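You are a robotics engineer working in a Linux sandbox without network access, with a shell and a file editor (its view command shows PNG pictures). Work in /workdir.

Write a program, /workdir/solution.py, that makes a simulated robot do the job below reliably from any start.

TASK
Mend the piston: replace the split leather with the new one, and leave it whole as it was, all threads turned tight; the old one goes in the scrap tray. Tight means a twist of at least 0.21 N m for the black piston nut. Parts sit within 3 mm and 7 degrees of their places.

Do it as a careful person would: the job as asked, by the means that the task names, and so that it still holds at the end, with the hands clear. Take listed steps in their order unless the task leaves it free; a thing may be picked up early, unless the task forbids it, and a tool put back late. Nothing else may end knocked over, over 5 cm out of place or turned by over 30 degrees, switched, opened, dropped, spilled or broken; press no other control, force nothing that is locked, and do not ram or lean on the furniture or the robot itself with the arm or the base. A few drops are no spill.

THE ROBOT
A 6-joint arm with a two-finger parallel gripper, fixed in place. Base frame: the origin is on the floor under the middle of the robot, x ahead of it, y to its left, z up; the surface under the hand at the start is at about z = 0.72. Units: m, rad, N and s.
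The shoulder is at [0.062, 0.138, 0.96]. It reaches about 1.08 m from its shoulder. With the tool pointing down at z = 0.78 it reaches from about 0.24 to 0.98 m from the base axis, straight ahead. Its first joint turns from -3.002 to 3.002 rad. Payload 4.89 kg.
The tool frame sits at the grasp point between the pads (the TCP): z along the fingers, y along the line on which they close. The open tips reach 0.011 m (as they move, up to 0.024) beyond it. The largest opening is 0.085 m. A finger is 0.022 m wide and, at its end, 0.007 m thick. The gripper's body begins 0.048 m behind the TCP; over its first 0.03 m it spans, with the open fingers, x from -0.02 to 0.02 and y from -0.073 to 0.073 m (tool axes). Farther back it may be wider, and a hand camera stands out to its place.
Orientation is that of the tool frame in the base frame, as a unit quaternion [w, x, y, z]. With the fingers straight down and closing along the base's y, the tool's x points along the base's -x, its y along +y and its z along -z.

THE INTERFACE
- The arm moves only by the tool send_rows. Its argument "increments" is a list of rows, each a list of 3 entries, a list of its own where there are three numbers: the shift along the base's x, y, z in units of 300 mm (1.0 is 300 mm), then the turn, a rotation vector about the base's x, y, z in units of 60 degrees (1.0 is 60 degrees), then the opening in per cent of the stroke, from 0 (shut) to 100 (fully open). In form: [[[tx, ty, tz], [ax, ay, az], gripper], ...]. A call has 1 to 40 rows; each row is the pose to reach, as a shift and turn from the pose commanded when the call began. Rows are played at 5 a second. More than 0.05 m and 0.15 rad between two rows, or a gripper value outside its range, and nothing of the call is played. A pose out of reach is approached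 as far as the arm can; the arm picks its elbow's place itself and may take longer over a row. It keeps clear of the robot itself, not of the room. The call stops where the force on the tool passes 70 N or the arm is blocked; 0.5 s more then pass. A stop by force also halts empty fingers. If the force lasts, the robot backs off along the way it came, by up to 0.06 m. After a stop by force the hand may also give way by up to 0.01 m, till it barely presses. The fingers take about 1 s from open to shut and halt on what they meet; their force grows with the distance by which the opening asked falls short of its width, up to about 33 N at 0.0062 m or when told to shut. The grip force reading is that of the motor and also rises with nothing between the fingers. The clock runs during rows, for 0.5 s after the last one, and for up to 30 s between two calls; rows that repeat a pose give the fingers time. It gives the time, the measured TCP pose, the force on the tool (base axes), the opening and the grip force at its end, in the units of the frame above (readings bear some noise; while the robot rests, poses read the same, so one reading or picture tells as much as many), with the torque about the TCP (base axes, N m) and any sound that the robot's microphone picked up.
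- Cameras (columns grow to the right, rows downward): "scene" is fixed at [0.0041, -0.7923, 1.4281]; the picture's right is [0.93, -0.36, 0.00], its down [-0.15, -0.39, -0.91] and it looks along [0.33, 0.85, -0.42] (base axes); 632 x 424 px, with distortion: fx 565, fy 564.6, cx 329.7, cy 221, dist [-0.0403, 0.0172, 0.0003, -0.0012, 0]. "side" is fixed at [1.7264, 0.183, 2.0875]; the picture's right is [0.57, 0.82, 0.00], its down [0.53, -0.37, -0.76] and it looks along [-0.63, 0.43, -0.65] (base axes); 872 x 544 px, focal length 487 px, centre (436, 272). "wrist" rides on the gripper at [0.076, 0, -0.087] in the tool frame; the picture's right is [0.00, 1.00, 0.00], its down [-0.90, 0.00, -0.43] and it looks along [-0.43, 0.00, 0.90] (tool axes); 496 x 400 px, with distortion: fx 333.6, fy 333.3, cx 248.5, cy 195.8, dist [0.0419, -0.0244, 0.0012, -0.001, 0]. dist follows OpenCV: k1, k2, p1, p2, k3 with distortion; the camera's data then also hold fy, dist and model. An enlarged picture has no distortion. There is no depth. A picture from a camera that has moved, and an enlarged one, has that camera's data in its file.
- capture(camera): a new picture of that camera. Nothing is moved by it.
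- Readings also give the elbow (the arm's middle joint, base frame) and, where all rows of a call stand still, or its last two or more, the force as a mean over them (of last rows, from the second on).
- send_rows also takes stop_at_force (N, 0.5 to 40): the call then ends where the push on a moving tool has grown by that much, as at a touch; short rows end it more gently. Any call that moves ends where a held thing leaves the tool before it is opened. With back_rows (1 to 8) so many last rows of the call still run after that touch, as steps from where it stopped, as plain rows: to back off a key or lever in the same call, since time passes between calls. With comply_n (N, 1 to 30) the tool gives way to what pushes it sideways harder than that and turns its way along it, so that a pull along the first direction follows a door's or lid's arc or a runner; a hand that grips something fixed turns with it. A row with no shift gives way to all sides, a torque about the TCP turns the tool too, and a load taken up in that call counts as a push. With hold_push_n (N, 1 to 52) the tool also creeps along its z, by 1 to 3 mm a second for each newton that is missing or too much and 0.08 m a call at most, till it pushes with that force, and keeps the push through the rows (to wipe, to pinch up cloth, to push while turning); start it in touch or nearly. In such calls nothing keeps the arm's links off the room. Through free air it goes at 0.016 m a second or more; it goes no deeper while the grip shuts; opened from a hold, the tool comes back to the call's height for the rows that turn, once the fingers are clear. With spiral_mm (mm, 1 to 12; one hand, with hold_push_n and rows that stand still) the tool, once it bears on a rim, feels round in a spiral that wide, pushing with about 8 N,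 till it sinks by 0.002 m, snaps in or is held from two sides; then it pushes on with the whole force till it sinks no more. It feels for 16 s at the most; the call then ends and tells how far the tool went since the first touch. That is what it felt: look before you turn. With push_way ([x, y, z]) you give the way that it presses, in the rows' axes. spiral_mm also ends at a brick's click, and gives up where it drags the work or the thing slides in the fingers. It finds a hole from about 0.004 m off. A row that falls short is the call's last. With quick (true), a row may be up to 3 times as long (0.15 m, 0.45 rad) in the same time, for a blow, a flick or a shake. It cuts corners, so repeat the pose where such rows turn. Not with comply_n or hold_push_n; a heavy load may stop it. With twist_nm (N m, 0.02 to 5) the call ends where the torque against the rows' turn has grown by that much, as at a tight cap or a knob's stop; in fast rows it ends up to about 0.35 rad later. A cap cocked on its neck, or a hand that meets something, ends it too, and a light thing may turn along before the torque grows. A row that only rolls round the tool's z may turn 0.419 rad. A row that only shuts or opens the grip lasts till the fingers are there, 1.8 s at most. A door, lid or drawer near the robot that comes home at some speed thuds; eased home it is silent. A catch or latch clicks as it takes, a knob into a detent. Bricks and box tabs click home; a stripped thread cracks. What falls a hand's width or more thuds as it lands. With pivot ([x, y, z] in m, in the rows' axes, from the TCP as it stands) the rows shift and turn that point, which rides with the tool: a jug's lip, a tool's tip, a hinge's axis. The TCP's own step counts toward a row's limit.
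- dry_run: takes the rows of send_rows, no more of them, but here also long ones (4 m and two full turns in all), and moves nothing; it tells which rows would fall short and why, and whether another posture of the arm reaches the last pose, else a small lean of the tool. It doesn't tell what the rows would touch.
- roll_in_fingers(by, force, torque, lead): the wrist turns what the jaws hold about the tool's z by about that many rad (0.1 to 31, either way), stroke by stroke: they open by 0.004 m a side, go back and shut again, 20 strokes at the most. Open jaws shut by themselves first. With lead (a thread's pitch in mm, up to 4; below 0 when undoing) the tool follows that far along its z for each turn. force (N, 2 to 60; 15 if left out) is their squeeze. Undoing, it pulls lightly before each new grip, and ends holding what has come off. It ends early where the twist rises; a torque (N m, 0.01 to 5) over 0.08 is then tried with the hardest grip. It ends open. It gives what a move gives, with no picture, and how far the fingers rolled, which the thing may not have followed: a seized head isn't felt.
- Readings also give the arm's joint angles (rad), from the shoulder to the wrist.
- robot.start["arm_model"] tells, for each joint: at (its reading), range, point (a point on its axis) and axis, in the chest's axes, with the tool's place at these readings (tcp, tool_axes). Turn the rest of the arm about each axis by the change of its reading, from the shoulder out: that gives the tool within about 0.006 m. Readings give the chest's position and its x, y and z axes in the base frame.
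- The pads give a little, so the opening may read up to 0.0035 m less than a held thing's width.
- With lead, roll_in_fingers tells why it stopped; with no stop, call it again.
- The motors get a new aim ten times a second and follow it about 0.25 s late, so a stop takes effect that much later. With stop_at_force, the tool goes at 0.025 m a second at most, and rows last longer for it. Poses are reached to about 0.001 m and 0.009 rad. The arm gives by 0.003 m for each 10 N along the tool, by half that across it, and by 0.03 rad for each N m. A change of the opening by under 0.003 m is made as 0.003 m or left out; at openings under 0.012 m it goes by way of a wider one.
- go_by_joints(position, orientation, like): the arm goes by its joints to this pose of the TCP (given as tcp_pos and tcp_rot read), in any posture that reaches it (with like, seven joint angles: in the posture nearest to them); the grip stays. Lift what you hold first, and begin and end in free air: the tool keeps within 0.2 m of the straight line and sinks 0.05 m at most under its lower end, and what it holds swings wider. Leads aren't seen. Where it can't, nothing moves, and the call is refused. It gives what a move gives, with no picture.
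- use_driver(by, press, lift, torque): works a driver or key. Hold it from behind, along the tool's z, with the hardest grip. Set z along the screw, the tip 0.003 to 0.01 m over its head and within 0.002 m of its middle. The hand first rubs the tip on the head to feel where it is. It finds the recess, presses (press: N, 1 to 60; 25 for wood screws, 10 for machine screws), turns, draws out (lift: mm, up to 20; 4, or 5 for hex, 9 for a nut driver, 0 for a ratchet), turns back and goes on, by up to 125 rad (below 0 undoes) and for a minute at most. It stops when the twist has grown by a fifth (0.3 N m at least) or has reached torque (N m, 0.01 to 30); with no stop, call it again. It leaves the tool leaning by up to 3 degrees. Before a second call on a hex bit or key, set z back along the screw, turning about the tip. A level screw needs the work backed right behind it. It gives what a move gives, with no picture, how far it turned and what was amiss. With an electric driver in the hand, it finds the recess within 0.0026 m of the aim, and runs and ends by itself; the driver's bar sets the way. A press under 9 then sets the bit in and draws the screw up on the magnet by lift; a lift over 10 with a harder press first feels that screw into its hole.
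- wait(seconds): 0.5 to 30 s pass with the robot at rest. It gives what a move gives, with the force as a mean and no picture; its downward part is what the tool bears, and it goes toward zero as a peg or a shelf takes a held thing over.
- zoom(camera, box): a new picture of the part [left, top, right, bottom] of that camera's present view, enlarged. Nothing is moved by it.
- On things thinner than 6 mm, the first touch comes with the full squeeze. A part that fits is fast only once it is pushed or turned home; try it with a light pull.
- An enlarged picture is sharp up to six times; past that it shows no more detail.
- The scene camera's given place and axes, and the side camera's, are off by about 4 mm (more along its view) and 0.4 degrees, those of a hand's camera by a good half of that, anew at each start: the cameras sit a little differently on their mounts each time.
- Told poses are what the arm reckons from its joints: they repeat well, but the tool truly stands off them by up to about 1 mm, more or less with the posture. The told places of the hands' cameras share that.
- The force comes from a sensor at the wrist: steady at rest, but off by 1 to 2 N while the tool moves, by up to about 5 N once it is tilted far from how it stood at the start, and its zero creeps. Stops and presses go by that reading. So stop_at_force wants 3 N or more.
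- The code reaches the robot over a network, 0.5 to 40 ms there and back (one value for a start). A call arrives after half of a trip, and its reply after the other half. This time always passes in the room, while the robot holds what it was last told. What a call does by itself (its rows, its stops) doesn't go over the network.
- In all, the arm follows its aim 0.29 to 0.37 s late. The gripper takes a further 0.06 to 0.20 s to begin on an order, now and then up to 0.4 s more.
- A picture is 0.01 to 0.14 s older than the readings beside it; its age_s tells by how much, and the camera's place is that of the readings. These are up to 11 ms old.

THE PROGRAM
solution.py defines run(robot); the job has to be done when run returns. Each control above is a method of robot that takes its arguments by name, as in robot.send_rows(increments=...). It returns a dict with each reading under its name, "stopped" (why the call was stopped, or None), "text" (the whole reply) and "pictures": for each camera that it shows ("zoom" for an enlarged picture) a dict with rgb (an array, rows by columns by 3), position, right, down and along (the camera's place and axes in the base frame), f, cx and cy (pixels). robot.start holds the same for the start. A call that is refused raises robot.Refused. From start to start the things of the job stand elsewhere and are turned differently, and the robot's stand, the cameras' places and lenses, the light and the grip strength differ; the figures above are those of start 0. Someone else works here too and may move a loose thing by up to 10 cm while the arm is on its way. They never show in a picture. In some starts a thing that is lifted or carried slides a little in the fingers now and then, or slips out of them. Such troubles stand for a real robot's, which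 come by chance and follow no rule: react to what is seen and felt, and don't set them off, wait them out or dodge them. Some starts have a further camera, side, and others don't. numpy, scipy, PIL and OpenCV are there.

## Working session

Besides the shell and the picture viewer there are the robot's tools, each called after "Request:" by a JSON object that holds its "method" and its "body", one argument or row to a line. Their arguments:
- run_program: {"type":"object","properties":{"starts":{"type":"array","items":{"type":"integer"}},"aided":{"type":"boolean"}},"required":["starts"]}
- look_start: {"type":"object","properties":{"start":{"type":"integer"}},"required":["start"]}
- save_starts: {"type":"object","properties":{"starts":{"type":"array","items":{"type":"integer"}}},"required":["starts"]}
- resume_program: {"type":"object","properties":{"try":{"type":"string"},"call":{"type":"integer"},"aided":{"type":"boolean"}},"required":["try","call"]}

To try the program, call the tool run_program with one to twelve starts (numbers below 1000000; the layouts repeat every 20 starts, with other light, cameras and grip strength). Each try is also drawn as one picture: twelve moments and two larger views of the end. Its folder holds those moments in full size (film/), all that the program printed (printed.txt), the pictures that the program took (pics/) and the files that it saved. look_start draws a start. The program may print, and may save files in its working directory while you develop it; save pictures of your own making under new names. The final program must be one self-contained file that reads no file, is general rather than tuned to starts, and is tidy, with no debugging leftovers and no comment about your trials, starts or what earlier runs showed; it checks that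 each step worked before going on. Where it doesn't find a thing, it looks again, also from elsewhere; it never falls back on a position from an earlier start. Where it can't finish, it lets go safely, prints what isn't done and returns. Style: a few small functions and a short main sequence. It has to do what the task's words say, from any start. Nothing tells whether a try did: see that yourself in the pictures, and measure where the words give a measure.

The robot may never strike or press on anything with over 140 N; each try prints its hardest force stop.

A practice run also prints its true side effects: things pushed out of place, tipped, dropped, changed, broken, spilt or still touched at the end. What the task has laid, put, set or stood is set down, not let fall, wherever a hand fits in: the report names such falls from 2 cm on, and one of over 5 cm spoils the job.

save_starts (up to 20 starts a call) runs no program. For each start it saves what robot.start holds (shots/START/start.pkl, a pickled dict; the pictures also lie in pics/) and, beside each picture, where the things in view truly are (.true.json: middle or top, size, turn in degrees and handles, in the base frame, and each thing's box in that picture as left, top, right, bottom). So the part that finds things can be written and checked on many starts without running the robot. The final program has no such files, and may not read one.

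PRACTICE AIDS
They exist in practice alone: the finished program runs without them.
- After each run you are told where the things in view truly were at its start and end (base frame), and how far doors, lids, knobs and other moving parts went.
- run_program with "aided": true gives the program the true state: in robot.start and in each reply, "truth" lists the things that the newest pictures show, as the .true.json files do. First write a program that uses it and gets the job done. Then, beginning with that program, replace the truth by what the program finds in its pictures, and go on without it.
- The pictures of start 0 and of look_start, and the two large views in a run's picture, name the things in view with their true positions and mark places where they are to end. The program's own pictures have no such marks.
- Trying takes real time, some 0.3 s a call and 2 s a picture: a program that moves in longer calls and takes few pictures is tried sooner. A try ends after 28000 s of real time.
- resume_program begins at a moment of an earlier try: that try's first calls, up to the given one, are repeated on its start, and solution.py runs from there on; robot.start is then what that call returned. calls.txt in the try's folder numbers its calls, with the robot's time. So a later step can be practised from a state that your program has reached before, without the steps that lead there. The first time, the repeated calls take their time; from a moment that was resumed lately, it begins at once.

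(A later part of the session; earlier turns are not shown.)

```bash
cd /workdir && ls && cat core.py
```

```text
b1.py
b2.py
b3.py
b4.py
b5.py
b6.py
core.py
core_v1.py
core_v2.py
core_v3.py
core_v4.py
dbg.py
dev.py
dig.py
explib.py
ins.py
lg.sh
mk.sh
mkexp.py
mont.py
pics
runs
sh.py
shots
solution.py
start0
t1.py
t2.py
t3.py
t4.py
to.sh
vis0.py
"""Mend the pump piston: strip the rod, scrap the split leather, rebuild with the new one."""
from collections import namedtuple

import cv2
import numpy as np
from scipy.spatial.transform import Rotation

# Lengths are in metres. seat: the part's foot over the bench when it is assembled. tip: the
# fingertips over its foot when it is held. squeeze: the opening asked for to hold it.
# rims: (radius, depth under its top) of the circular edges that show from above.
Part = namedtuple("Part", "name colour width height seat tip squeeze rims")
CUP_RIMS = ((0.028, 0), (0.0249, 0), (0.0055, 0.009))
NUT = Part("piston nut", "grey", 0.031, 0.015, 0.048, 0.003, 0.022, ((0.0155, 0), (0.0052, 0)))
DISC = Part("valve disc", "red", 0.042, 0.010, 0.038, 0.002, 0.035, ((0.021, 0), (0.0055, 0)))
SPREADER = Part("spreader", "yellow", 0.034, 0.020, 0.018, 0.011, 0.025,
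                ((0.017, 0), (0.0055, 0), (0.022, 0.012)))
OLD = Part("split leather", "black", 0.056, 0.012, 0.015, 0.002, 0.049, CUP_RIMS)
NEW = Part("new leather", "yellow", 0.056, 0.012, 0.015, 0.002, 0.049, CUP_RIMS)
UPSIDE_DOWN = {NUT: NUT._replace(rims=((0.0093, 0), (0.0052, 0), (0.0155, 0.004))),
               SPREADER: SPREADER._replace(width=0.044, rims=((0.022, 0), (0.0055, 0))),
               OLD: OLD._replace(rims=((0.028, 0), (0.0055, 0))),
               NEW: NEW._replace(rims=((0.028, 0), (0.0055, 0)))}
Pose = namedtuple("Pose", "part top normal squash agreement")

ROD_TOP = 0.061
PITCH_MM = 1.5
TORQUES = [0.45] * 5 + [0.33] * 3  # N m, well over the 0.21 asked; the lower one is for fingers that slip
TRAY_SIZE, TRAY_RIM, TRAY_FLOOR = (0.085, 0.110), 0.022, 0.004
OPEN, REACH = 0.085, 0.95
CARRY, CLOSE, HOVER, TURNING, OVERVIEW, HIGH = 0.032, 0.08, 0.11, 0.16, 0.25, 0.33
NEIGHBOUR = np.array([-0.025, -0.34])  # from the piston to the corner of the next workplace, where things stand tall
VANTAGES = [(x, y) for x in (0.57, 0.72, 0.42) for y in (0.25, 0.0, 0.5, -0.25)]
PROBES = [[spread * np.sqrt(k) * np.array([1.4 * np.cos(2.4 * k + phase), np.sin(2.4 * k + phase)]) for k in range(8)]
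          for spread, phase in ((0.0003, 0), (0.00045, 1), (0.0006, 2))]  # sunflower patterns round the rod's axis
SWING = np.radians([-55, 35])  # leans a quarter turn apart that keep the hand and its camera off the bench
TRIES = 6
UP = np.array([0.0, 0.0, 1.0])


class Unfinished(Exception):
    """A step could not be done."""


def at(xy, z):
    return np.array([xy[0], xy[1], z])


def apart(a, b):
    return np.hypot(a[0] - b[0], a[1] - b[1])


def tilt(pose):
    return np.degrees(np.arccos(min(1.0, pose.normal[2])))


def attitude(yaw, lean):
    """The tool pointing down, turned by yaw and leaning back about the line on which it closes."""
    return Rotation.from_euler("yz", [-lean, yaw]) * Rotation.from_quat([0, 1, 0, 0])


def tip_reach(opening):
    """How far the fingertips stand beyond the TCP."""
    return np.interp(opening, [0.009, 0.030, 0.042, 0.056, 0.068, 0.085],
                     [0.0241, 0.0232, 0.0218, 0.0192, 0.0165, 0.0106])


# ---------------------------------------------------------------- seeing

class View:
    """A wrist picture with its camera model; shift corrects the camera's told place."""

    def __init__(self, reply, shift):
        self.pic = next(iter(reply["pictures"].values()))
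        self.axes = np.array([self.pic[k] for k in ("right", "down", "along")])
        self.eye = np.array(self.pic["position"]) + shift @ self.axes
        self.rgb = self.pic["rgb"].astype(np.float32)

    def pixel(self, points):
        pic, cam = self.pic, (points - self.eye) @ self.axes.T
        x, y = (np.clip(cam[..., i] / np.maximum(cam[..., 2], 1e-3), -1.3, 1.3) for i in (0, 1))
        k1, k2, p1, p2, k3 = pic.get("dist", np.zeros(5))
        q = x * x + y * y
        k = 1 + np.minimum(q, 1) * (k1 + np.minimum(q, 1) * (k2 + np.minimum(q, 1) * k3))
        return (pic["cx"] - 0.5 + pic["f"] * (x * k + 2 * p1 * x * y + p2 * (q + 2 * x * x)),
                pic["cy"] - 0.5 + pic.get("fy", pic["f"]) * (y * k + p1 * (q + 2 * y * y) + 2 * p2 * x * y))

    def sample(self, points):
        u, v = self.pixel(points)
        return cv2.remap(self.rgb, u.astype(np.float32), v.astype(np.float32), cv2.INTER_LINEAR,
                         borderMode=cv2.BORDER_REPLICATE)

    def settle(self, pose, z, slack):
        """The pose, slid along its line of sight to the height z if it is within slack of that."""
        if abs(pose.top[2] - z) > slack or tilt(pose) > 4.5:
            return pose
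        sight = pose.top - self.eye
        return pose._replace(top=self.eye + sight * (z - self.eye[2]) / sight[2], normal=UP)

    def shows(self, points):
        u, v = self.pixel(points)
        return (u > 0) & (v > 0) & (u < self.rgb.shape[1] - 1) & (v < self.rgb.shape[0] - 1)


def tones(rgb):
    """Log red over green, log blue over green and log brightness."""
    r, g, b = np.moveaxis(np.log(rgb + 8), -1, 0)
    return np.stack([r - g, b - g, g], -1)


def wood_tone(view):
    """The commonest tone in the part of the picture that the fingers leave free."""
    seen = tones(view.rgb[:int(0.6 * len(view.rgb)):4, ::4]).reshape(-1, 3)
    tone = np.median(seen, 0)
    for _ in range(4):
        alike = (np.abs(seen - tone)[:, :2].max(1) < 0.06) & (seen[:, 2] > tone[2] - 0.25)
        if alike.any():
            tone = np.median(seen[alike], 0)
    return tone


CELL = 0.002


def plan(view, z):
    """The picture laid flat on the level z: its points, and masks of the colours there."""
    height = view.eye[2] - z
    middle = view.eye + view.axes[2] * height / -view.axes[2, 2]
    steps = np.arange(-height, height, CELL)
    x, y = np.meshgrid(middle[0] + steps, middle[1] + steps, indexing="ij")
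    points = np.dstack([x, y, np.full_like(x, z)])
    shown = view.shows(points)
    red, blue, light = np.moveaxis(tones(cv2.medianBlur(view.sample(points), 3)) - wood_tone(view), -1, 0)
    masks = {"red": red > 0.42,
             "yellow": (blue < -0.17) & (red < 0.55),
             "blue": (blue > 0.24) & (red < -0.15),
             "grey": (np.abs(red + 0.05) < 0.12) & (light < -0.15) & (light - 5 * blue < -0.65),
             "black": (np.abs(red) < 0.25) & (light < -0.6),
             "wood": (np.abs(red) < 0.08) & (np.abs(blue + 0.015) < 0.08) & (np.abs(light + 0.05) < 0.45),
             "shown": shown}
    return points, {name: (mask & shown).astype(np.float32) for name, mask in masks.items()}


def ring_mean(mask, inner, outer):
    n = int(outer / CELL) + 1
    radius = np.hypot(*np.mgrid[-n:n + 1, -n:n + 1]) * CELL
    kernel = ((radius >= inner) & (radius <= outer)).astype(np.float32)
    return cv2.filter2D(mask, -1, kernel / kernel.sum(), borderType=cv2.BORDER_CONSTANT)


def peaks(points, score, least, spacing, count):
    """The best places of a score map, in their order and apart from each other."""
    found = []
    while len(found) < count and score.max() > least:
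        found.append(points[np.unravel_index(score.argmax(), score.shape)])
        score = np.where(np.linalg.norm(points - found[-1], axis=-1) < spacing, -np.inf, score)
    return found


def candidates(view, part, top_z):
    """Round patches of the part's colour and size."""
    points, masks = plan(view, top_z)
    mask, radius = masks[part.colour], max(part.rims)[0]
    score = ring_mean(mask, 0.007, radius - 0.002) - ring_mean(mask, radius + 0.004, radius + 0.010)
    return peaks(points, score * (np.linalg.norm(points[..., :2], axis=-1) < REACH), 0.45, 0.025, 4)


def rim_points(part, top, turn, count):
    """Points on the part's rims, with their outward directions."""
    angle = np.arange(count) * 2 * np.pi / count
    out = turn.apply(np.c_[np.cos(angle), np.sin(angle), 0 * angle])
    points = [top + radius * out - depth * turn.apply(UP) for radius, depth in part.rims]
    return np.vstack(points), np.tile(out, (len(part.rims), 1))


def edge_offsets(view, points, out, band):
    """Where the sharpest edge lies along each outward line, and its contrast."""
    along = np.linspace(-band, band, 33)
    strips = cv2.GaussianBlur(view.sample(points[:, None] + out[:, None] * along[:, None]), (7, 1), 1.2)
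    slope = np.linalg.norm(np.gradient(strips, axis=1), axis=2)
    row, best = np.arange(len(points)), slope[:, 1:-1].argmax(1) + 1
    before, peak, after = (slope[row, best + i] for i in (-1, 0, 1))
    fine = np.clip(0.5 * (before - after) / np.minimum(before - 2 * peak + after, -1e-6), -0.5, 0.5)
    return along[best] + fine * (along[1] - along[0]), peak


def fit_part(view, part, guess, squash=0.0):
    """The pose that lays the part's rims on the picture's edges, with the share of each rim that agrees.

    squash is the share by which the grip narrows the part. If it is None, it is fitted
    instead of the part's height and tilt.
    """
    damping = np.diag([1e-3, 1e-3, *([1e4, 1e2, 1e2, 1e-6] if squash is None else [1e-2, 2e-5, 2e-5, 1e2])])
    turn, squash, across = Rotation.identity(), 0.04 if squash is None else squash, view.axes[0]
    points, out = rim_points(part, np.zeros(3), turn, 36)
    points -= squash * np.outer(points @ across, across)
    steps = np.arange(-0.009, 0.0091, 0.00075)
    tops = guess + np.array([[x, y, 0] for x in steps for y in steps])
    inside, outside = (view.sample(tops[:, None] + points + side * out) for side in (-0.0008, 0.0008))
    top = tops[np.minimum(np.linalg.norm(inside - outside, axis=2), 40).mean(1).argmax()]
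    for band in (0.002, 0.0015, 0.0012, 0.001, 0.0008, 0.0008):
        points, out = rim_points(part, top, turn, 90)
        narrowing = -np.outer((points - top) @ across, across)
        points += squash * narrowing
        offset, contrast = edge_offsets(view, points, out, band)
        normal, ray = turn.apply(UP), points - view.eye
        seen = out - np.outer((out * ray).sum(1) / (ray @ normal), normal)
        slopes = np.c_[seen, np.cross(points - top, seen)[:, :2], (seen * narrowing).sum(1)]
        left = offset
        for _ in range(8):
            weight = np.minimum(contrast / 2, 1) / (1 + (5 * left / band) ** 2) ** 2
            step = np.linalg.solve(slopes.T @ (slopes * weight[:, None]) + damping, slopes.T @ (weight * offset))
            left = offset - slopes @ step
        top, turn, squash = top + step[:3], Rotation.from_rotvec([*step[3:5], 0]) * turn, squash + step[5]
    agree = (np.abs(left) < 0.00025) & (contrast > 0.6)
    return Pose(part, top, turn.apply(UP), squash, agree.reshape(-1, 90).mean(1))


def support(pose, share):
    """By how much the fitted rims agree with the picture beyond that share of their length."""
    return np.array(pose.part.rims)[:, 0] @ (pose.agreement - share)


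def find_tray(view, bench):
    """The scrap tray's middle and yaw, or None. What the hand hides counts neither way."""
    points, masks = plan(view, bench + TRAY_RIM)
    vote = 2 * masks["blue"] - masks["shown"] * (1 - masks["black"] * (1 - masks["blue"]))
    x, y = np.mgrid[-42:43, -42:43] * CELL
    best, found = 0.3, None
    for yaw in np.radians(np.arange(-90, 90, 4)):
        beyond = np.maximum(np.abs(x * np.cos(yaw) + y * np.sin(yaw)) - TRAY_SIZE[0] / 2,
                            np.abs(y * np.cos(yaw) - x * np.sin(yaw)) - TRAY_SIZE[1] / 2)
        kernel = ((beyond <= 0) / np.sum(beyond <= 0)).astype(np.float32)
        score = cv2.filter2D(vote, -1, kernel, borderType=cv2.BORDER_CONSTANT)
        if score.max() > best:
            best, found = score.max(), (points[score > score.max() - 0.005].mean(0)[:2], yaw)
    return found


def clutter(masks):
    """What is seen and is not bare bench, without thin lines such as the joints of the planks."""
    return cv2.morphologyEx(masks["shown"] - masks["wood"], cv2.MORPH_OPEN, np.ones((4, 4), np.uint8))


def free_spots(view, bench, axis):
    """Bare places on the bench, the handiest first."""
    points, masks = plan(view, bench)
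    room = cv2.distanceTransform((masks["shown"] - clutter(masks) > 0.5).astype(np.uint8), cv2.DIST_L2, 5) * CELL
    away = np.linalg.norm(points[..., :2] - axis, axis=-1)
    score = 2 * np.minimum(room, 0.07) - np.linalg.norm(points[..., :2] - axis + [0.12, 0], axis=-1)
    return peaks(points, np.where((room > 0.045) & (away > 0.11) & (away < 0.24), score, -1), -1, 0.07, 4)


def crowding(view, part, top):
    """A function of the hand's yaw that tells how near the fingers come to the part's neighbours."""
    points, masks = plan(view, top[2])
    near = points[clutter(masks) > 0.5][:, :2] - top[:2]
    near = near[np.linalg.norm(near, axis=1) > max(part.rims)[0] + 0.007]

    def cost(yaw):
        across = np.abs(near @ [np.cos(yaw), np.sin(yaw)]) - 0.011
        along = np.abs(near @ [-np.sin(yaw), np.cos(yaw)]) - part.width / 2 - 0.014
        gap = np.hypot(np.maximum(across, 0), 0.5 * np.maximum(along, 0))
        return np.exp(-(gap / 0.008) ** 2).sum() + 3 * abs(yaw)

    return cost


def clearance(xy, yaw, lean, axis):
    """How far hand, camera and forearm stay from the rod and the next workplace, with the fingertips down at xy."""
    x, y, z = attitude(yaw, lean).as_matrix().T
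    wrist = at(xy, 0) - 0.262 * z
    heading = np.arctan2(wrist[1], wrist[0] - 0.06) - np.arcsin(0.127 / apart(wrist, (0.06, 0)))
    left = np.array([-np.sin(heading), np.cos(heading), 0])
    back = np.cross(left, z)
    forearm_end = wrist + 0.1 * back / np.linalg.norm(back) - 0.127 * left
    knuckles = [at(xy, 0) - 0.08 * z + side * y for side in (-0.06, 0.06)]
    camera = [at(xy, 0) - 0.107 * z + 0.076 * x + side * y for side in (-0.03, 0, 0.03)]
    corner = axis + NEIGHBOUR
    gaps = [max(corner[0] - p[0], p[1] - corner[1]) - size
            for points, size in (([forearm_end], 0.065), (knuckles + camera, 0.02)) for p in points]
    return min(gaps + [max(apart(p, axis), p[2] - ROD_TOP + 0.01) - 0.03 for p in camera])


def best_attitude(xy, axis, yaws, cost):
    """The yaw and lean for working at xy: upright if that leaves room, and with the least cost of the yaw."""
    options = [(yaw, lean) for yaw in yaws for lean in np.radians([0, 8, 14, 20, 25, 30])]
    return min(options, key=lambda o: cost(o[0]) + 40 * o[1] + 4000 * max(0, 0.015 - clearance(xy, *o, axis)))


def swinging_place(spots, axis):
    """The spot and yaw at which the hand can lean to both sides, across the arm, farthest from everything."""
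    def room(spot, yaw):
        from_piston = abs((axis - spot[:2]) @ [np.sin(yaw), -np.cos(yaw)]) - 0.1
        return min(from_piston, *(clearance(spot, yaw, lean, axis) for lean in SWING))

    places = [(spot, np.arctan2(spot[1], spot[0]) + np.radians(turn)) for spot in spots for turn in (70, 90, 110)]
    return max(places, key=lambda place: room(*place))
< truncated lines 331-461 >
...def search(self, name, detect, near=None):
        """Look from one place after another till detect finds the thing."""
        places = [(xy, HIGH) for xy in VANTAGES]
        if near is not None:
            places.sort(key=lambda place: apart(place[0], near - np.array([0.08, 0])))
            places.insert(0, (near - np.array([0.06, 0]), HIGH))
        for xy, height in places:
            self.look(xy, height)
            found = detect()
            if found:
                return found
        raise Unfinished(f"the {name} is nowhere to be seen")

    def on_rod(self, pose):
        return apart(pose.top, self.axis) < 0.005

    def seated(self, part, pose):
        gap = pose.top[2] - (self.bench + part.seat + part.height)
        return pose.part is part and self.on_rod(pose) and abs(gap) < 0.002 and tilt(pose) < 4

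    def locate(self, part):
        """Hover over the part and give its pose, searching if it is not where it was."""
        def detect():
            on_seat = at(self.axis, self.bench + part.seat + part.height)
            return self.spot(part, [0]) or self.measure(part, on_seat)

        for _ in range(TRIES):
            top = self.last_seen[part.name]
            self.look(top, CLOSE if apart(top, self.axis) < 0.005 else HOVER)
            pose = self.measure(part, top) or detect()
            self.last_seen[part.name] = (pose or self.search(part.name, detect, top[:2])).top
            if pose and apart(pose.top, top) < 0.012:
                return pose
        raise Unfinished(f"the {part.name} cannot be made out")

    def locate_tray(self):
        near = None if self.tray is None else self.tray[0]
        self.tray = self.search("scrap tray", lambda: find_tray(self.view, self.bench), near)
        self.tray = find_tray(self.look(self.tray[0], OVERVIEW), self.bench) or self.tray

    def choose_spots(self):
        for aside in (0, 0.1, -0.1):
            self.spots = free_spots(self.look(self.axis + [-0.15, aside], OVERVIEW), self.bench, self.axis)
            if self.spots:
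                return
        raise Unfinished("there is no bare place on the bench for the parts")

    # ------------------------------------------------------------ getting ready

    def survey(self):
        """Find the piston, the new leather and the tray before anything is taken apart."""
        self.axis = self.search("piston", lambda: self.spot(NUT, [NUT.seat])).top[:2]
        self.last_seen[NEW.name] = self.search(NEW.name, lambda: self.spot(NEW, [0]), self.axis).top
        self.locate_tray()

    def feel_bench(self):
        """Touch a bare place with the open fingertips to learn the bench's height."""
        self.choose_spots()
        for spot in self.spots:
            self.hand.move(at(spot, self.hand.pos[2]), at(spot, self.bench + 0.045))
            touched = self.hand.feel(at(spot, self.bench))
            height = self.hand.pos[2] - tip_reach(OPEN)
            self.hand.move(at(spot, self.bench + HOVER))
            if touched and abs(height - self.bench) < 0.008:
                self.bench = height
                return
        raise Unfinished("the bench's top cannot be felt")

    def calibrate(self):
        """See the nut from three sides: that gives the camera's true place and the rod's axis."""
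        top_z = self.bench + NUT.seat + NUT.height
        self.last_seen[NUT.name] = at(self.axis, top_z)
        guess = self.locate(NUT).top
        rows, sides = [], []
        for yaw in (-np.pi / 2, np.pi / 2, 0.0):
            self.look(guess, CLOSE, yaw)
            pose = self.measure(NUT, at(guess, top_z))
            if not pose:
                raise Unfinished("the piston nut cannot be made out")
            rows.append(np.c_[np.eye(3)[:, :2], -self.view.axes.T])
            sides.append(pose.top - top_z * UP)
        self.shift = np.linalg.lstsq(np.vstack(rows), np.hstack(sides), rcond=None)[0][2:]
        self.axis = (pose.top + self.shift @ self.view.axes)[:2]
        for part in (NUT, DISC, SPREADER, OLD):
            self.last_seen[part.name] = at(self.axis, self.bench + part.seat + part.height)

    # ------------------------------------------------------------ handling

    def line_up(self, part, pose):
        """Turn the hand for a loose part and see that again from close by."""
        cost = crowding(self.view, part, pose.top)
        self.look(pose.top, CLOSE, *best_attitude(pose.top, self.axis, np.radians(np.arange(-90, 91, 10)), cost))
        return self.measure(part, pose.top)

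    def pick(self, part, pose):
        """Take hold of the part, unscrewing it if it is the nut on the rod; tells whether it is held."""
        hand, on_rod = self.hand, self.on_rod(pose)
        if on_rod:
            pose = self.view.settle(pose, self.bench + part.seat + part.height, 0.002)
        else:
            pose = self.line_up(part, pose)
        if not pose or pose.part is not part:
            return False
        foot = at(self.axis if on_rod else pose.top, pose.top[2] - part.height)
        x, _, z = hand.rot.as_matrix().T
        goal = foot + (part.tip + 0.009 * abs(x[2])) * UP - tip_reach(part.width) * z
        hand.asked = part.width + 0.012
        hand.move(goal + (part.height + 0.008) * UP)
        if hand.feel(goal, 5):
            if hand.pos[2] > goal[2] + 0.005:
                return False
            hand.move(hand.pos + 0.002 * UP)
        hand.grip(part.squeeze)
        self.held = at((0, 0), foot[2] - hand.pos[2])
        if part is NUT and on_rod and hand.holds(part):
            self.unscrew(hand.pos[2] - foot[2])
        return hand.holds(part)

    def unscrew(self, hang):
        """Turn the nut till it comes off its thread; it is then still held."""
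        for _ in range(TRIES):
            self.hand.roll(-16)
            if self.hand.holds(NUT):
                return
            self.square_up(min(self.hand.pos[2], self.bench + ROD_TOP + hang))
        raise Unfinished("the piston nut does not come off")

    def square_up(self, z):
        """Bring the open hand back onto the rod's axis, from which rolling lets it drift."""
        self.hand.move(at(self.axis, z + 0.003), at(self.axis, z), yaw=0.3 if abs(self.hand.yaw) < 0.1 else 0.0)

    def carry(self, part, xy, yaw=None, lean=0.0):
        """Carry the held part low over the bench, and higher near the piston; tells whether it is still held."""
        hand = self.hand

        def over(point):
            foot = np.interp(apart(point, self.axis), [0.085, 0.115], [ROD_TOP + 0.008, CARRY])
            return at(point, self.bench + foot - self.held[2])

        if abs(over(hand.pos)[2] - hand.pos[2]) > 0.002:
            hand.move(over(hand.pos), step=0.008)
        if hand.holds(part):
            hand.move(*[over(p) for p in np.linspace(hand.pos[:2], xy[:2], 30)], yaw=yaw, lean=lean, step=0.025)
        self.last_seen[part.name] = at(hand.pos, self.bench + part.height)
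        return hand.holds(part)

    def let_go(self, part):
        self.hand.grip(part.width + 0.012)
        self.hand.move(at(self.hand.pos, self.bench + HOVER), step=0.02)
        self.held = None

    def set_down(self, part, xy, floor=0.0):
        """Lower the part onto the level floor; tells whether it has left the hand."""
        hand = self.hand
        if self.carry(part, xy):
            z = self.bench + floor - self.held[2]
            touched = hand.feel(at(xy, z - 0.006))
            if hand.holds(part) and not (touched and hand.pos[2] < z + 0.009):
                return False
        self.let_go(part)
        return True

    def park(self, part):
        if not any(self.set_down(part, spot) for spot in self.spots):
            raise Unfinished(f"the {part.name} cannot be set down")

    def swing(self, part, point, yaw, lean):
        """Lean the hand in the air, then lower the place 8 mm behind its fingertips onto point."""
        hand = self.hand
        goal = point - (tip_reach(part.width) - 0.008) * attitude(yaw, lean).apply(UP)
        level = max(hand.pos[2], self.bench + 0.055)
        hand.move(at(hand.pos, level), step=0.008)
        hand.move(at(goal, level), yaw=yaw, lean=lean)
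        hand.feel(goal)

    def turn_over(self, part):
        """Set the held part down and right it in two quarter turns, standing it on its edge in between."""
        hand = self.hand
        spot, yaw = swinging_place(self.spots, self.axis)
        if not self.set_down(part, spot):
            return self.park(part)
        hand.move(at(spot, self.bench + TURNING), yaw=yaw)
        flat, on_edge = at(spot, self.bench + 0.016), at(spot, self.bench + part.width / 2)
        other_face = (0.027 - part.height) * np.array([np.cos(yaw), np.sin(yaw), 0])
        slant = np.radians(20) if part.name == SPREADER.name else 0  # it rests on both edges of its stepped side
        for start, end, short in ((flat, on_edge, slant), (on_edge + other_face, flat, 0)):
            self.swing(part, start, yaw, SWING[0])
            hand.grip(part.squeeze)
            if hand.holds(part):
                self.swing(part, end, yaw, SWING[1] - short)
            if not hand.holds(part):
                break
            hand.grip(part.width + 0.012)
        self.let_go(part)

    def scrap(self, part):
        """Set the part down in the tray, after a last look at where that stands."""
        middle, yaw = self.tray
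        yaws = [y for y in yaw + np.radians([0, -20, 20, -180, 180]) if abs(y) < 2]
        if not self.carry(part, middle, *best_attitude(middle, self.axis, yaws, lambda y: abs(np.sin(y - yaw)))):
            return self.let_go(part)
        tray = find_tray(self.look(), self.bench)
        if not (tray and apart(tray[0], middle) < 0.012 and self.set_down(part, middle, TRAY_FLOOR)):
            self.park(part)
            self.locate_tray()

    def in_tray(self, part, pose):
        tray = find_tray(self.view, self.bench)
        return bool(tray) and apart(pose.top, tray[0]) < 0.03 and tilt(pose) < 7 and pose.top[2] < self.bench + TRAY_RIM

    def in_hand(self, part, squash):
        self.look()
        return self.measure(part, self.hand.pos + self.held + part.height * UP, squash)

    def sits_well(self, part, squash):
        """See how the part sits in the fingers; tells whether that will do for the rod."""
        pose = self.in_hand(part, squash)
        if not pose or tilt(pose) > 3.5:
            return False
        pose = self.view.settle(pose, self.hand.pos[2] + self.held[2] + part.height, 0.0012)
        self.held = pose.top - part.height * pose.normal - self.hand.pos
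        return np.linalg.norm(self.held[:2]) < (0.002 if part is NUT else 0.006)

    def probe(self, part, offsets):
        """Dab the held part on the rod's top at these offsets; tells whether its hole has found the rod."""
        hand = self.hand
        for offset in offsets:
            mouth = at(self.axis + offset, self.bench + ROD_TOP) - self.held
            hand.move(at(hand.aim, mouth[2] + 0.003), mouth + 0.003 * UP, step=0.003)
            unloaded = hand.load[2]
            hand.move(mouth - 0.002 * UP, step=0.001)
            if hand.load[2] - unloaded < 1.5 or not hand.holds(part):
                return hand.holds(part)
        return False

    def slide_down(self, part, depth):
        """Lower the part along the rod; tells whether its foot got to depth."""
        hand, z = self.hand, self.bench + depth - self.held[2]
        for force in (4, 8):
            hand.feel(at(hand.aim, z - 0.003), force)
            if hand.pos[2] < z + 0.0015 or not hand.holds(part):
                self.last_seen[part.name] = at(self.axis, self.bench + depth + part.height)
                return hand.holds(part)
        return False

    def slip_on(self, part, depth):
        """Lead the held part onto the rod, till its foot is at depth; tells whether it got there."""
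        gripped = not self.hand.leans() and self.in_hand(part, None)
        for offsets in PROBES:
            if not (gripped and self.carry(part, self.axis, 0.0) and self.sits_well(part, gripped.squash)):
                return False
            if self.probe(part, offsets) and self.slide_down(part, depth):
                return True
        return False

    def mount(self, part):
        """Put the held part on the rod; one that sits badly in the fingers is set down for a new grip."""
        hand = self.hand
        if self.slip_on(part, ROD_TOP - 0.004 if part is NUT else part.seat):
            if part is NUT:
                self.screw_down()
        elif hand.holds(part):
            return self.park(part)
        self.let_go(part)

    def screw_down(self):
        """Turn the nut till it has withstood the torque wanted twice in a row."""
        self.last_seen[NUT.name] = at(self.axis, self.bench + NUT.seat + NUT.height)
        withstood = False
        for torque in TORQUES:
            stopped = self.hand.roll(16, torque=torque)
            if stopped and (withstood or "torque asked" not in stopped):
                self.tight = "torque asked" in stopped
                return
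            withstood = bool(stopped)
            self.square_up(max(self.hand.pos[2], self.bench + NUT.seat + 0.001 + tip_reach(NUT.width)))

    def bring(self, part, deliver, arrived):
        """Pick and deliver the part till a look shows that it has arrived."""
        for _ in range(TRIES):
            pose = self.locate(part)
            if arrived(part, pose):
                return
            if not self.pick(pose.part, pose):
                self.let_go(pose.part)
            elif pose.part is part or part is OLD:
                deliver(pose.part)
            else:
                self.turn_over(pose.part)
        if not arrived(part, self.locate(part)):
            raise Unfinished(f"the {part.name} did not get to its place")

    def withdraw(self):
        """Set down whatever is held and lift the hand clear."""
        hand = self.hand
        if self.held is not None and hand.force > 4:
            hand.feel(at(hand.pos, self.bench + 0.015))
            hand.grip(min(OPEN, hand.opening + 0.012))
        hand.move(at(hand.pos, max(hand.pos[2], self.bench + HIGH)))


def run(robot):
    job = Job(robot)
    try:
        job.survey()
        job.feel_bench()
        job.calibrate()
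        for part in (NUT, DISC, SPREADER):
            job.choose_spots()
            job.bring(part, job.park, lambda _, pose: not job.on_rod(pose))
        job.locate_tray()
        job.choose_spots()
        job.bring(OLD, job.scrap, job.in_tray)
        for part in (NEW, SPREADER, DISC):
            job.choose_spots()
            job.bring(part, job.mount, job.seated)
        job.choose_spots()
        job.bring(NUT, job.mount, lambda _, pose: job.tight and job.seated(NUT, pose))
        print("The piston is mended and the split leather is in the scrap tray.")
    except (Unfinished, robot.Refused) as trouble:
        print(f"Not finished: {trouble}.")
    job.withdraw()
```

```bash
cd /workdir && cat dbg.py mk.sh lg.sh sh.py dig.py mkexp.py; ls runs | tail -30
```

```text
# ======================= practice-only instrumentation =======================
import time as _time
np.set_printoptions(precision=4, suppress=True, linewidth=200)
CHAOS = 0.0
_S = {"drops": 0, "n": 0, "t": 0.0, "truth": {}, "depth": 0, "pic": None}
_NAMES = {"piston nut": "black piston nut", "valve disc": "red valve disc", "spreader": "brass spreader",
          "split leather": "split leather", "new leather": "new leather"}


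def _p(*a):
    with open("log.txt", "a") as f:
        f.write("  " * _S["depth"] + " ".join(str(x) for x in a) + "\n")


class _Robot:
    def __init__(s, r):
        s._r, s.start, s.Refused = r, r.start, r.Refused

    def __getattr__(s, name):
        f = getattr(s._r, name)

        def call(**k):
            dropped = False
            if name == "send_rows" and CHAOS and _S.get("gf", 0) > 4 and "stop_at_force" not in k and len(k["increments"]) > 4 \
                    and _S["drops"] < 4 and _S["rng"].random() < CHAOS:
                rows = k["increments"]
                i = int(_S["rng"].integers(1, len(rows) - 1))
                k["increments"] = rows[:i] + [[r[0], r[1], min(100.0, 100 * (_S["op"] + 0.012) / OPEN)] for r in rows[i:i + 3]]
                dropped = True
                _S["drops"] += 1
            o = f(**k)
            if dropped:
                o["stopped"] = o["stopped"] or "dropped"
                o["text"] += "\nDROP: the held thing left the tool"
            if "grasp_force" in o:
                _S["gf"], _S["op"] = o["grasp_force"], o["opening"]
            _S["n"] += 1
            for t in o.get("truth", []) or []:
                _S["truth"][t["name"]] = t
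            if "tcp_pos" in o:
                _S["t"] = o["time"]
                w, x, y, z = o["tcp_rot"]
                zax = Rotation.from_quat([x, y, z, w]).apply(UP)
                kk = {a: b for a, b in k.items() if a != "increments"}
                known = ('time', 'tcp_', 'contact_force', 'moment', 'opening', 'grasp_force', 'joint', 'elbow', 'chest')
                extra = " / ".join(l for l in o["text"].split("\n") if l and not l.startswith(known))
                _p(f"#{_S['n']} {name}{len(k.get('increments', []))} {kk or ''} t={o['time']:.0f} p={o['tcp_pos']}"
                   f" yaw={o['joint angles'][0]-o['joint angles'][-1]:.2f} lean={np.round(zax[:2],3)} F={o['contact_force']}"
                   f" Mz={o['moment'][2]} op={o['opening']} gf={o['grasp_force']} {extra[:260]}")
            else:
                _p(f"#{_S['n']} {name} {k.get('box', '')}")
            return o
        return call


def _fmt(x):
    if isinstance(x, Part):
        return x.name + ("(flipped)" if x in UPSIDE_DOWN.values() else "")
    if isinstance(x, Pose):
        return f"Pose({_fmt(x.part)} {x.top} tilt {tilt(x):.1f})"
    if callable(x):
        return getattr(x, "__name__", "fn")
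    if isinstance(x, View):
        return "view"
    return str(x)


def _trace(cls, name):
    f = getattr(cls, name)

    def g(self, *a, **k):
        _p(f">{name}", *[_fmt(x)[:70] for x in a], k or "")
        _S["depth"] += 1
        try:
            r = f(self, *a, **k)
        finally:
            _S["depth"] -= 1
        if name == "calibrate":
            _p("<calibrate shift", self.shift * 1e3, "axis", self.axis, "bench", self.bench)
        elif name == "choose_spots":
            _p("<spots", [s[:2] for s in self.spots])
        elif name == "locate_tray":
            _p("<tray", self.tray, _S["truth"].get("scrap"))
        elif r is not None:
            _p(f"<{name}", _fmt(r))
        return r
    g.__name__ = name
    setattr(cls, name, g)


for _n in DEBUG_TRACE if "DEBUG_TRACE" in globals() else (
        "survey feel_bench calibrate search locate locate_tray choose_spots pick unscrew set_down park scrap in_tray "
        "turn_over swing slip_on probe slide_down sits_well line_up mount screw_down bring withdraw let_go").split():
    if hasattr(Job, _n):
        _trace(Job, _n)

_fit = fit_part


def fit_part(view, part, guess, *a, **k):
    pose = _fit(view, part, guess, *a, **k)
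    agree = np.average(pose.agreement, weights=np.array(part.rims)[:, 0])
    t = _S["truth"].get(_NAMES[part.name])
    err = ""
    if t:
        err = f"err(mm)={np.round((pose.top - part.height / 2 * pose.normal - t['centre']) * 1e3, 1)} truetilt={t['tilt']}"
    _p(f"{'flipfit' if part in UPSIDE_DOWN.values() else 'fit'} {part.name} guess={guess} top={pose.top} n={np.round(np.degrees(pose.normal[:2]), 1)} agree={agree:.2f} sq={pose.squash:.3f} {err} {np.round(pose.agreement, 1)}")
    return pose


_run = run


def run(robot):
    _S["rng"] = np.random.default_rng(int(robot.start["pictures"]["wrist"]["rgb"].sum()))
    _run(_Robot(robot))
    print("END t", _S["t"], "calls", _S["n"], "cpu", round(_time.process_time(), 1))
#!/bin/bash
cd /workdir && cat core.py dbg.py | sed "s/^CHAOS = 0.0/CHAOS = ${1:-0.0}/" > solution.py && python -c "import solution" && echo built
#!/bin/bash
# lg.sh run from to
awk -v a=$2 -v b=$3 '{ if (match($0,/#[0-9]+ /)) c=substr($0,RSTART+1,RLENGTH-2)+0; if (c>=a && c<=b) print }' /workdir/runs/$1/log.txt | grep -v "capture\|zoom" | sed -e 's/^ *//' -e 's/the force on the tool changed by.*/FORCE/' -e 's/mean force.*\]//' -e "s/{'stop_at_force': \([0-9]*\)}/f\1/" -e 's/send_rows/r/' -e 's/stopped in row/st/' -e 's/; the commanded pose is now the measured one//' | cut -c1-${4:-200}
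import sys; from dev import *
cols,W=int(sys.argv[1]),int(sys.argv[2]); ims=[];lab=[]
for a in sys.argv[3:]:
    run,cs=a.split(':')
    for c in cs.split(','):
        ims.append(reply(run,int(c))['pictures']['x']['rgb']); lab.append(f'{run}#{c}')
grid(ims,cols,W,int(W*0.81),lab)
import sys,re,glob,numpy as np
vec=lambda l,k:np.array([float(x) for x in l.split(k+'=[')[1].split(']')[0].split()])
for d in sorted(glob.glob(f'runs/{sys.argv[1]}_start*')):
    L=open(d+'/log.txt').read().split('\n'); out=[]; c=0; ctx=[]; hold=[]; ins=0; srch=0
    for i,l in enumerate(L):
        m=re.search(r'#(\d+) ',l)
        if m: c=int(m.group(1))
        s=l.strip()
        if s.startswith('>'):
            dep=(len(l)-len(s))//2; ctx=ctx[:dep]+[s[1:30].split('Pose')[0].split('[')[0].strip()]
            if s.startswith('>search') and 'detect' in s: out.append(f'#{c} {s[:40]}')
        for key in ('leant','left the tool','blocked','out of reach','crack','thud','sound','heard'):
            if key in l: out.append(f'#{c} {ctx[-1]}: '+re.sub(r'lean=.*?Mz=\S+','',s)[len(str(c))+2:230]); break
        if s.startswith('<') and s.endswith('False') and not s.startswith('<in_tray'): out.append(f'#{c} {s} {ctx[0]}')
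        if s.startswith('fit') and ctx and len(ctx)>1:
            a=float(re.search(r'agree=([\d.]+)',s).group(1)); dv=(vec(s,'top')-vec(s,'guess'))*1e3
            if ctx[-1].startswith('sits_well'):
                n=vec(s,'n')
                if np.abs(dv).max()>1.6 or np.abs(n).max()>1.6 or a<0.68: out.append(f'#{c} HOLD {ctx[-1][10:]} d={dv.round(1)} n={n} {s[s.index("agree"):]}')
                hold.append(ctx[-1][10:13])
            elif ctx[-1].startswith(('locate','line_up')) and 'zoom' in L[i-1] and 'capture' in L[i-2] and (a<0.68 or np.hypot(*dv[:2])>8): out.append(f'#{c} {ctx[-1]} d={dv.round(0)} {s[s.index("agree"):]}')
    print('==',d[5:],'holds',''.join(h[0] for h in hold),open(d+'/printed.txt').read().strip().replace('\n',' | ').replace('The piston is mended and the split leather is in the scrap tray.','OK'))
    for o in out[:int(sys.argv[2]) if len(sys.argv)>2 else 10]: print('   ',o)
"""mkexp.py RUN CALL body.py : solution.py = core + dbg + a Job restored from the log + body(job, part)"""
import sys,re,numpy as np
run,call,body=sys.argv[1],int(sys.argv[2]),sys.argv[3]
L=open(f'runs/{run}/log.txt').read().split('\n')
num=lambda s:[float(x) for x in re.split('[ ,]+',s.strip())]
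c=[l for l in L if '<calibrate' in l][0]
shift=num(c.split('shift [')[1].split(']')[0]); axis=num(c.split('axis [')[1].split(']')[0]); bench=float(c.split('bench')[1])
pos=None; n=0; guess=None
for l in L:
    m=re.search(r'#(\d+) ',l)
    if m: n=int(m.group(1))
    if ' p=[' in l and m: pos=num(l.split(' p=[')[1].split(']')[0])
    if n>call and l.strip().startswith('fit'):
        guess=num(l.split('guess=[')[1].split(']')[0]); name=l.strip()[4:].split(' guess')[0]; break
src=open('core.py').read()+open('dbg.py').read()+open(body).read()+f'''

def run(robot):
    job = Job(_Robot(robot))
    job.shift, job.axis, job.bench = np.array({shift})/1e3, np.array({axis}), {bench}
    part = [p for p in (NUT, DISC, SPREADER, OLD, NEW) if p.name == "{name}"][0]
    job.held = np.array({guess}) - np.array({pos}) - part.height * UP
    job.hand.asked = part.squeeze if job.hand.force > 4 else job.hand.opening
    job.hand.aim = job.hand.pos.copy()
    body(job, part)
'''
open('solution.py','w').write(src); print(name,guess,pos)
018_start21
018_start22
018_start23
018_start24
018_start25
018_start26
018_start27
018_start28
018_start29
018_start30
018_start31
019_start25
020_start25
021_start25
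022_start23
023_start21
024_start1
025_start1
026_start29
027_start28
028_start29
029_start28
030_start32
030_start33
030_start34
030_start35
030_start36
030_start37
030_start38
030_start39
```

```bash
cd /workdir && sed -n 328,465p core.py
```

```text
        if stopped or np.linalg.norm(miss) > 0.005:
            self.settle()
        elif np.linalg.norm(self.load) < 2.5:  # a free arm rests scattered round its commanded pose
            self.aim, self.aim_rot = self.aim + 0.25 * miss, Rotation.from_rotvec(0.25 * turn_miss) * self.aim_rot
        return stopped

    def move(self, *path, yaw=None, lean=0.0, step=0.04, **options):
        """Go through the points of path, turning to yaw on the way. Tells why it stopped, if it did."""
        if yaw is not None and abs(yaw - self.yaw) > 2.5:
            self.move(self.pos, yaw=(yaw + self.yaw) / 2)
        turn = np.zeros(3) if yaw is None else (attitude(yaw, lean) * self.aim_rot.inv()).as_rotvec()
        corners = np.array([self.aim, *path]) - self.aim
        lengths = np.r_[0, np.cumsum(np.linalg.norm(np.diff(corners, axis=0), axis=1))]
        count = int(min(39, max(lengths[-1] / step, np.linalg.norm(turn) / 0.14) + 1))
        shares = np.arange(1, count + 1) / count
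        shifts = np.array([np.interp(shares * lengths[-1], lengths, c) for c in corners.T]).T
        return self.play(shifts, np.outer(shares, turn), **options)

    def feel(self, point, force=4):
        """Go slowly towards point; tells whether something stopped the hand."""
        return bool(self.move(point, step=0.003, stop_at_force=force))

    def grip(self, opening):
        self.asked = opening
        self.play(np.zeros((3, 3)), np.zeros((3, 3)))

    def leans(self):
        return np.linalg.norm(self.rot.apply(UP)[:2]) > 0.07

    def holds(self, part):
        return self.force > 4 and self.opening > part.squeeze

    def roll(self, by, **options):
        """Screw the gripped nut on (by > 0) or off; tells why it stopped, if it did."""
        stopped = self.note(self.robot.roll_in_fingers(by=by, force=30, lead=np.sign(by) * PITCH_MM, **options))
        self.settle()
        self.asked = NUT.squeeze if self.holds(NUT) else self.opening
        return stopped


class Job:
    """The hand and what it has found out about the bench."""

    def __init__(self, robot):
        self.robot, self.hand = robot, Hand(robot)
        self.bench = 0.72
        self.shift = np.zeros(3)
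        self.axis = self.tray = self.view = self.held = None
        self.last_seen, self.spots, self.tight = {}, [], False

    # ------------------------------------------------------------ looking

    def hover(self, xy, height, yaw, lean):
        """Bring the open hand over xy, at a level that suits the length of the way and the turn."""
        hand, goal = self.hand, at(xy, self.bench + height)
        if height < HIGH and not lean and goal[0] > self.axis[0] + NEIGHBOUR[0] - 0.05:
            goal[1] = max(goal[1], self.axis[1] + NEIGHBOUR[1] + 0.095)
        way, turning = apart(hand.pos, goal), (attitude(yaw, lean) * hand.rot.inv()).magnitude() > 0.1
        clear = HIGH if way > 0.22 else TURNING if turning else HOVER if way > 0.015 else 0
        level = max(hand.pos[2], goal[2], self.bench + clear)
        if turning:
            hand.move(at(hand.pos, level))
            hand.move(at(goal, level), yaw=yaw, lean=lean)
        hand.asked = OPEN
        hand.move(at(hand.pos, level), at(goal, level), goal, yaw=yaw, lean=lean)

    def look(self, xy=None, height=HOVER, yaw=0.0, lean=0.0):
        """Take a picture, first going over xy with the empty hand if that is given."""
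        if xy is not None:
            self.hover(xy, height, yaw, lean)
        self.view = View(self.robot.capture(camera="wrist"), self.shift)
        return self.view

    def measure(self, part, guess, squash=0.0):
        """The part's pose from an enlarged picture around the guess of its top, or None."""
        view = self.view
        if not view.shows(guess):
            return None
        half = view.pic["f"] * (max(part.rims)[0] + 0.010) / ((guess - view.eye) @ view.axes[2])
        box = np.tile(view.pixel(guess), 2) + [-half, -half, half, half]
        box = np.clip(box, 0, np.tile(view.rgb.shape[1::-1], 2))
        close = View(self.robot.zoom(camera="wrist", box=[int(b) for b in box]), self.shift)
        pose = fit_part(close, part, guess, squash)
        if part in UPSIDE_DOWN and self.held is None and guess[2] < self.bench + part.height + 0.012:
            other = fit_part(close, UPSIDE_DOWN[part], guess)
            if other.agreement.min() > 0.5 and support(other, 0.5) > support(pose, 0.5):
                pose = other
        if support(pose, 0.6) > 0 and abs(pose.top[2] - guess[2]) < 0.025 and tilt(pose) < 25:
            return view.settle(pose, self.bench + part.height, 0.007)
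        return None

    def spot(self, part, feet):
        """The part in the last picture, with its foot at one of these heights over the bench."""
        for foot in feet:
            for guess in candidates(self.view, part, self.bench + foot + part.height):
                pose = self.measure(part, guess)
                if pose:
                    return pose
        return None

    def search(self, name, detect, near=None):
        """Look from one place after another till detect finds the thing."""
        places = [(xy, HIGH) for xy in VANTAGES]
        if near is not None:
            places.sort(key=lambda place: apart(place[0], near - np.array([0.08, 0])))
            places.insert(0, (near - np.array([0.06, 0]), HIGH))
        for xy, height in places:
            self.look(xy, height)
            found = detect()
            if found:
                return found
        raise Unfinished(f"the {name} is nowhere to be seen")

    def on_rod(self, pose):
        return apart(pose.top, self.axis) < 0.005

    def seated(self, part, pose):
        gap = pose.top[2] - (self.bench + part.seat + part.height)
        return pose.part is part and self.on_rod(pose) and abs(gap) < 0.002 and tilt(pose) < 4

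    def locate(self, part):
        """Hover over the part and give its pose, searching if it is not where it was."""
        def detect():
            on_seat = at(self.axis, self.bench + part.seat + part.height)
            return self.spot(part, [0]) or self.measure(part, on_seat)

        for _ in range(TRIES):
            top = self.last_seen[part.name]
            self.look(top, CLOSE if apart(top, self.axis) < 0.005 else HOVER)
            pose = self.measure(part, top) or detect()
            self.last_seen[part.name] = (pose or self.search(part.name, detect, top[:2])).top
            if pose and apart(pose.top, top) < 0.012:
                return pose
        raise Unfinished(f"the {part.name} cannot be made out")

    def locate_tray(self):
        near = None if self.tray is None else self.tray[0]
        self.tray = self.search("scrap tray", lambda: find_tray(self.view, self.bench), near)
```

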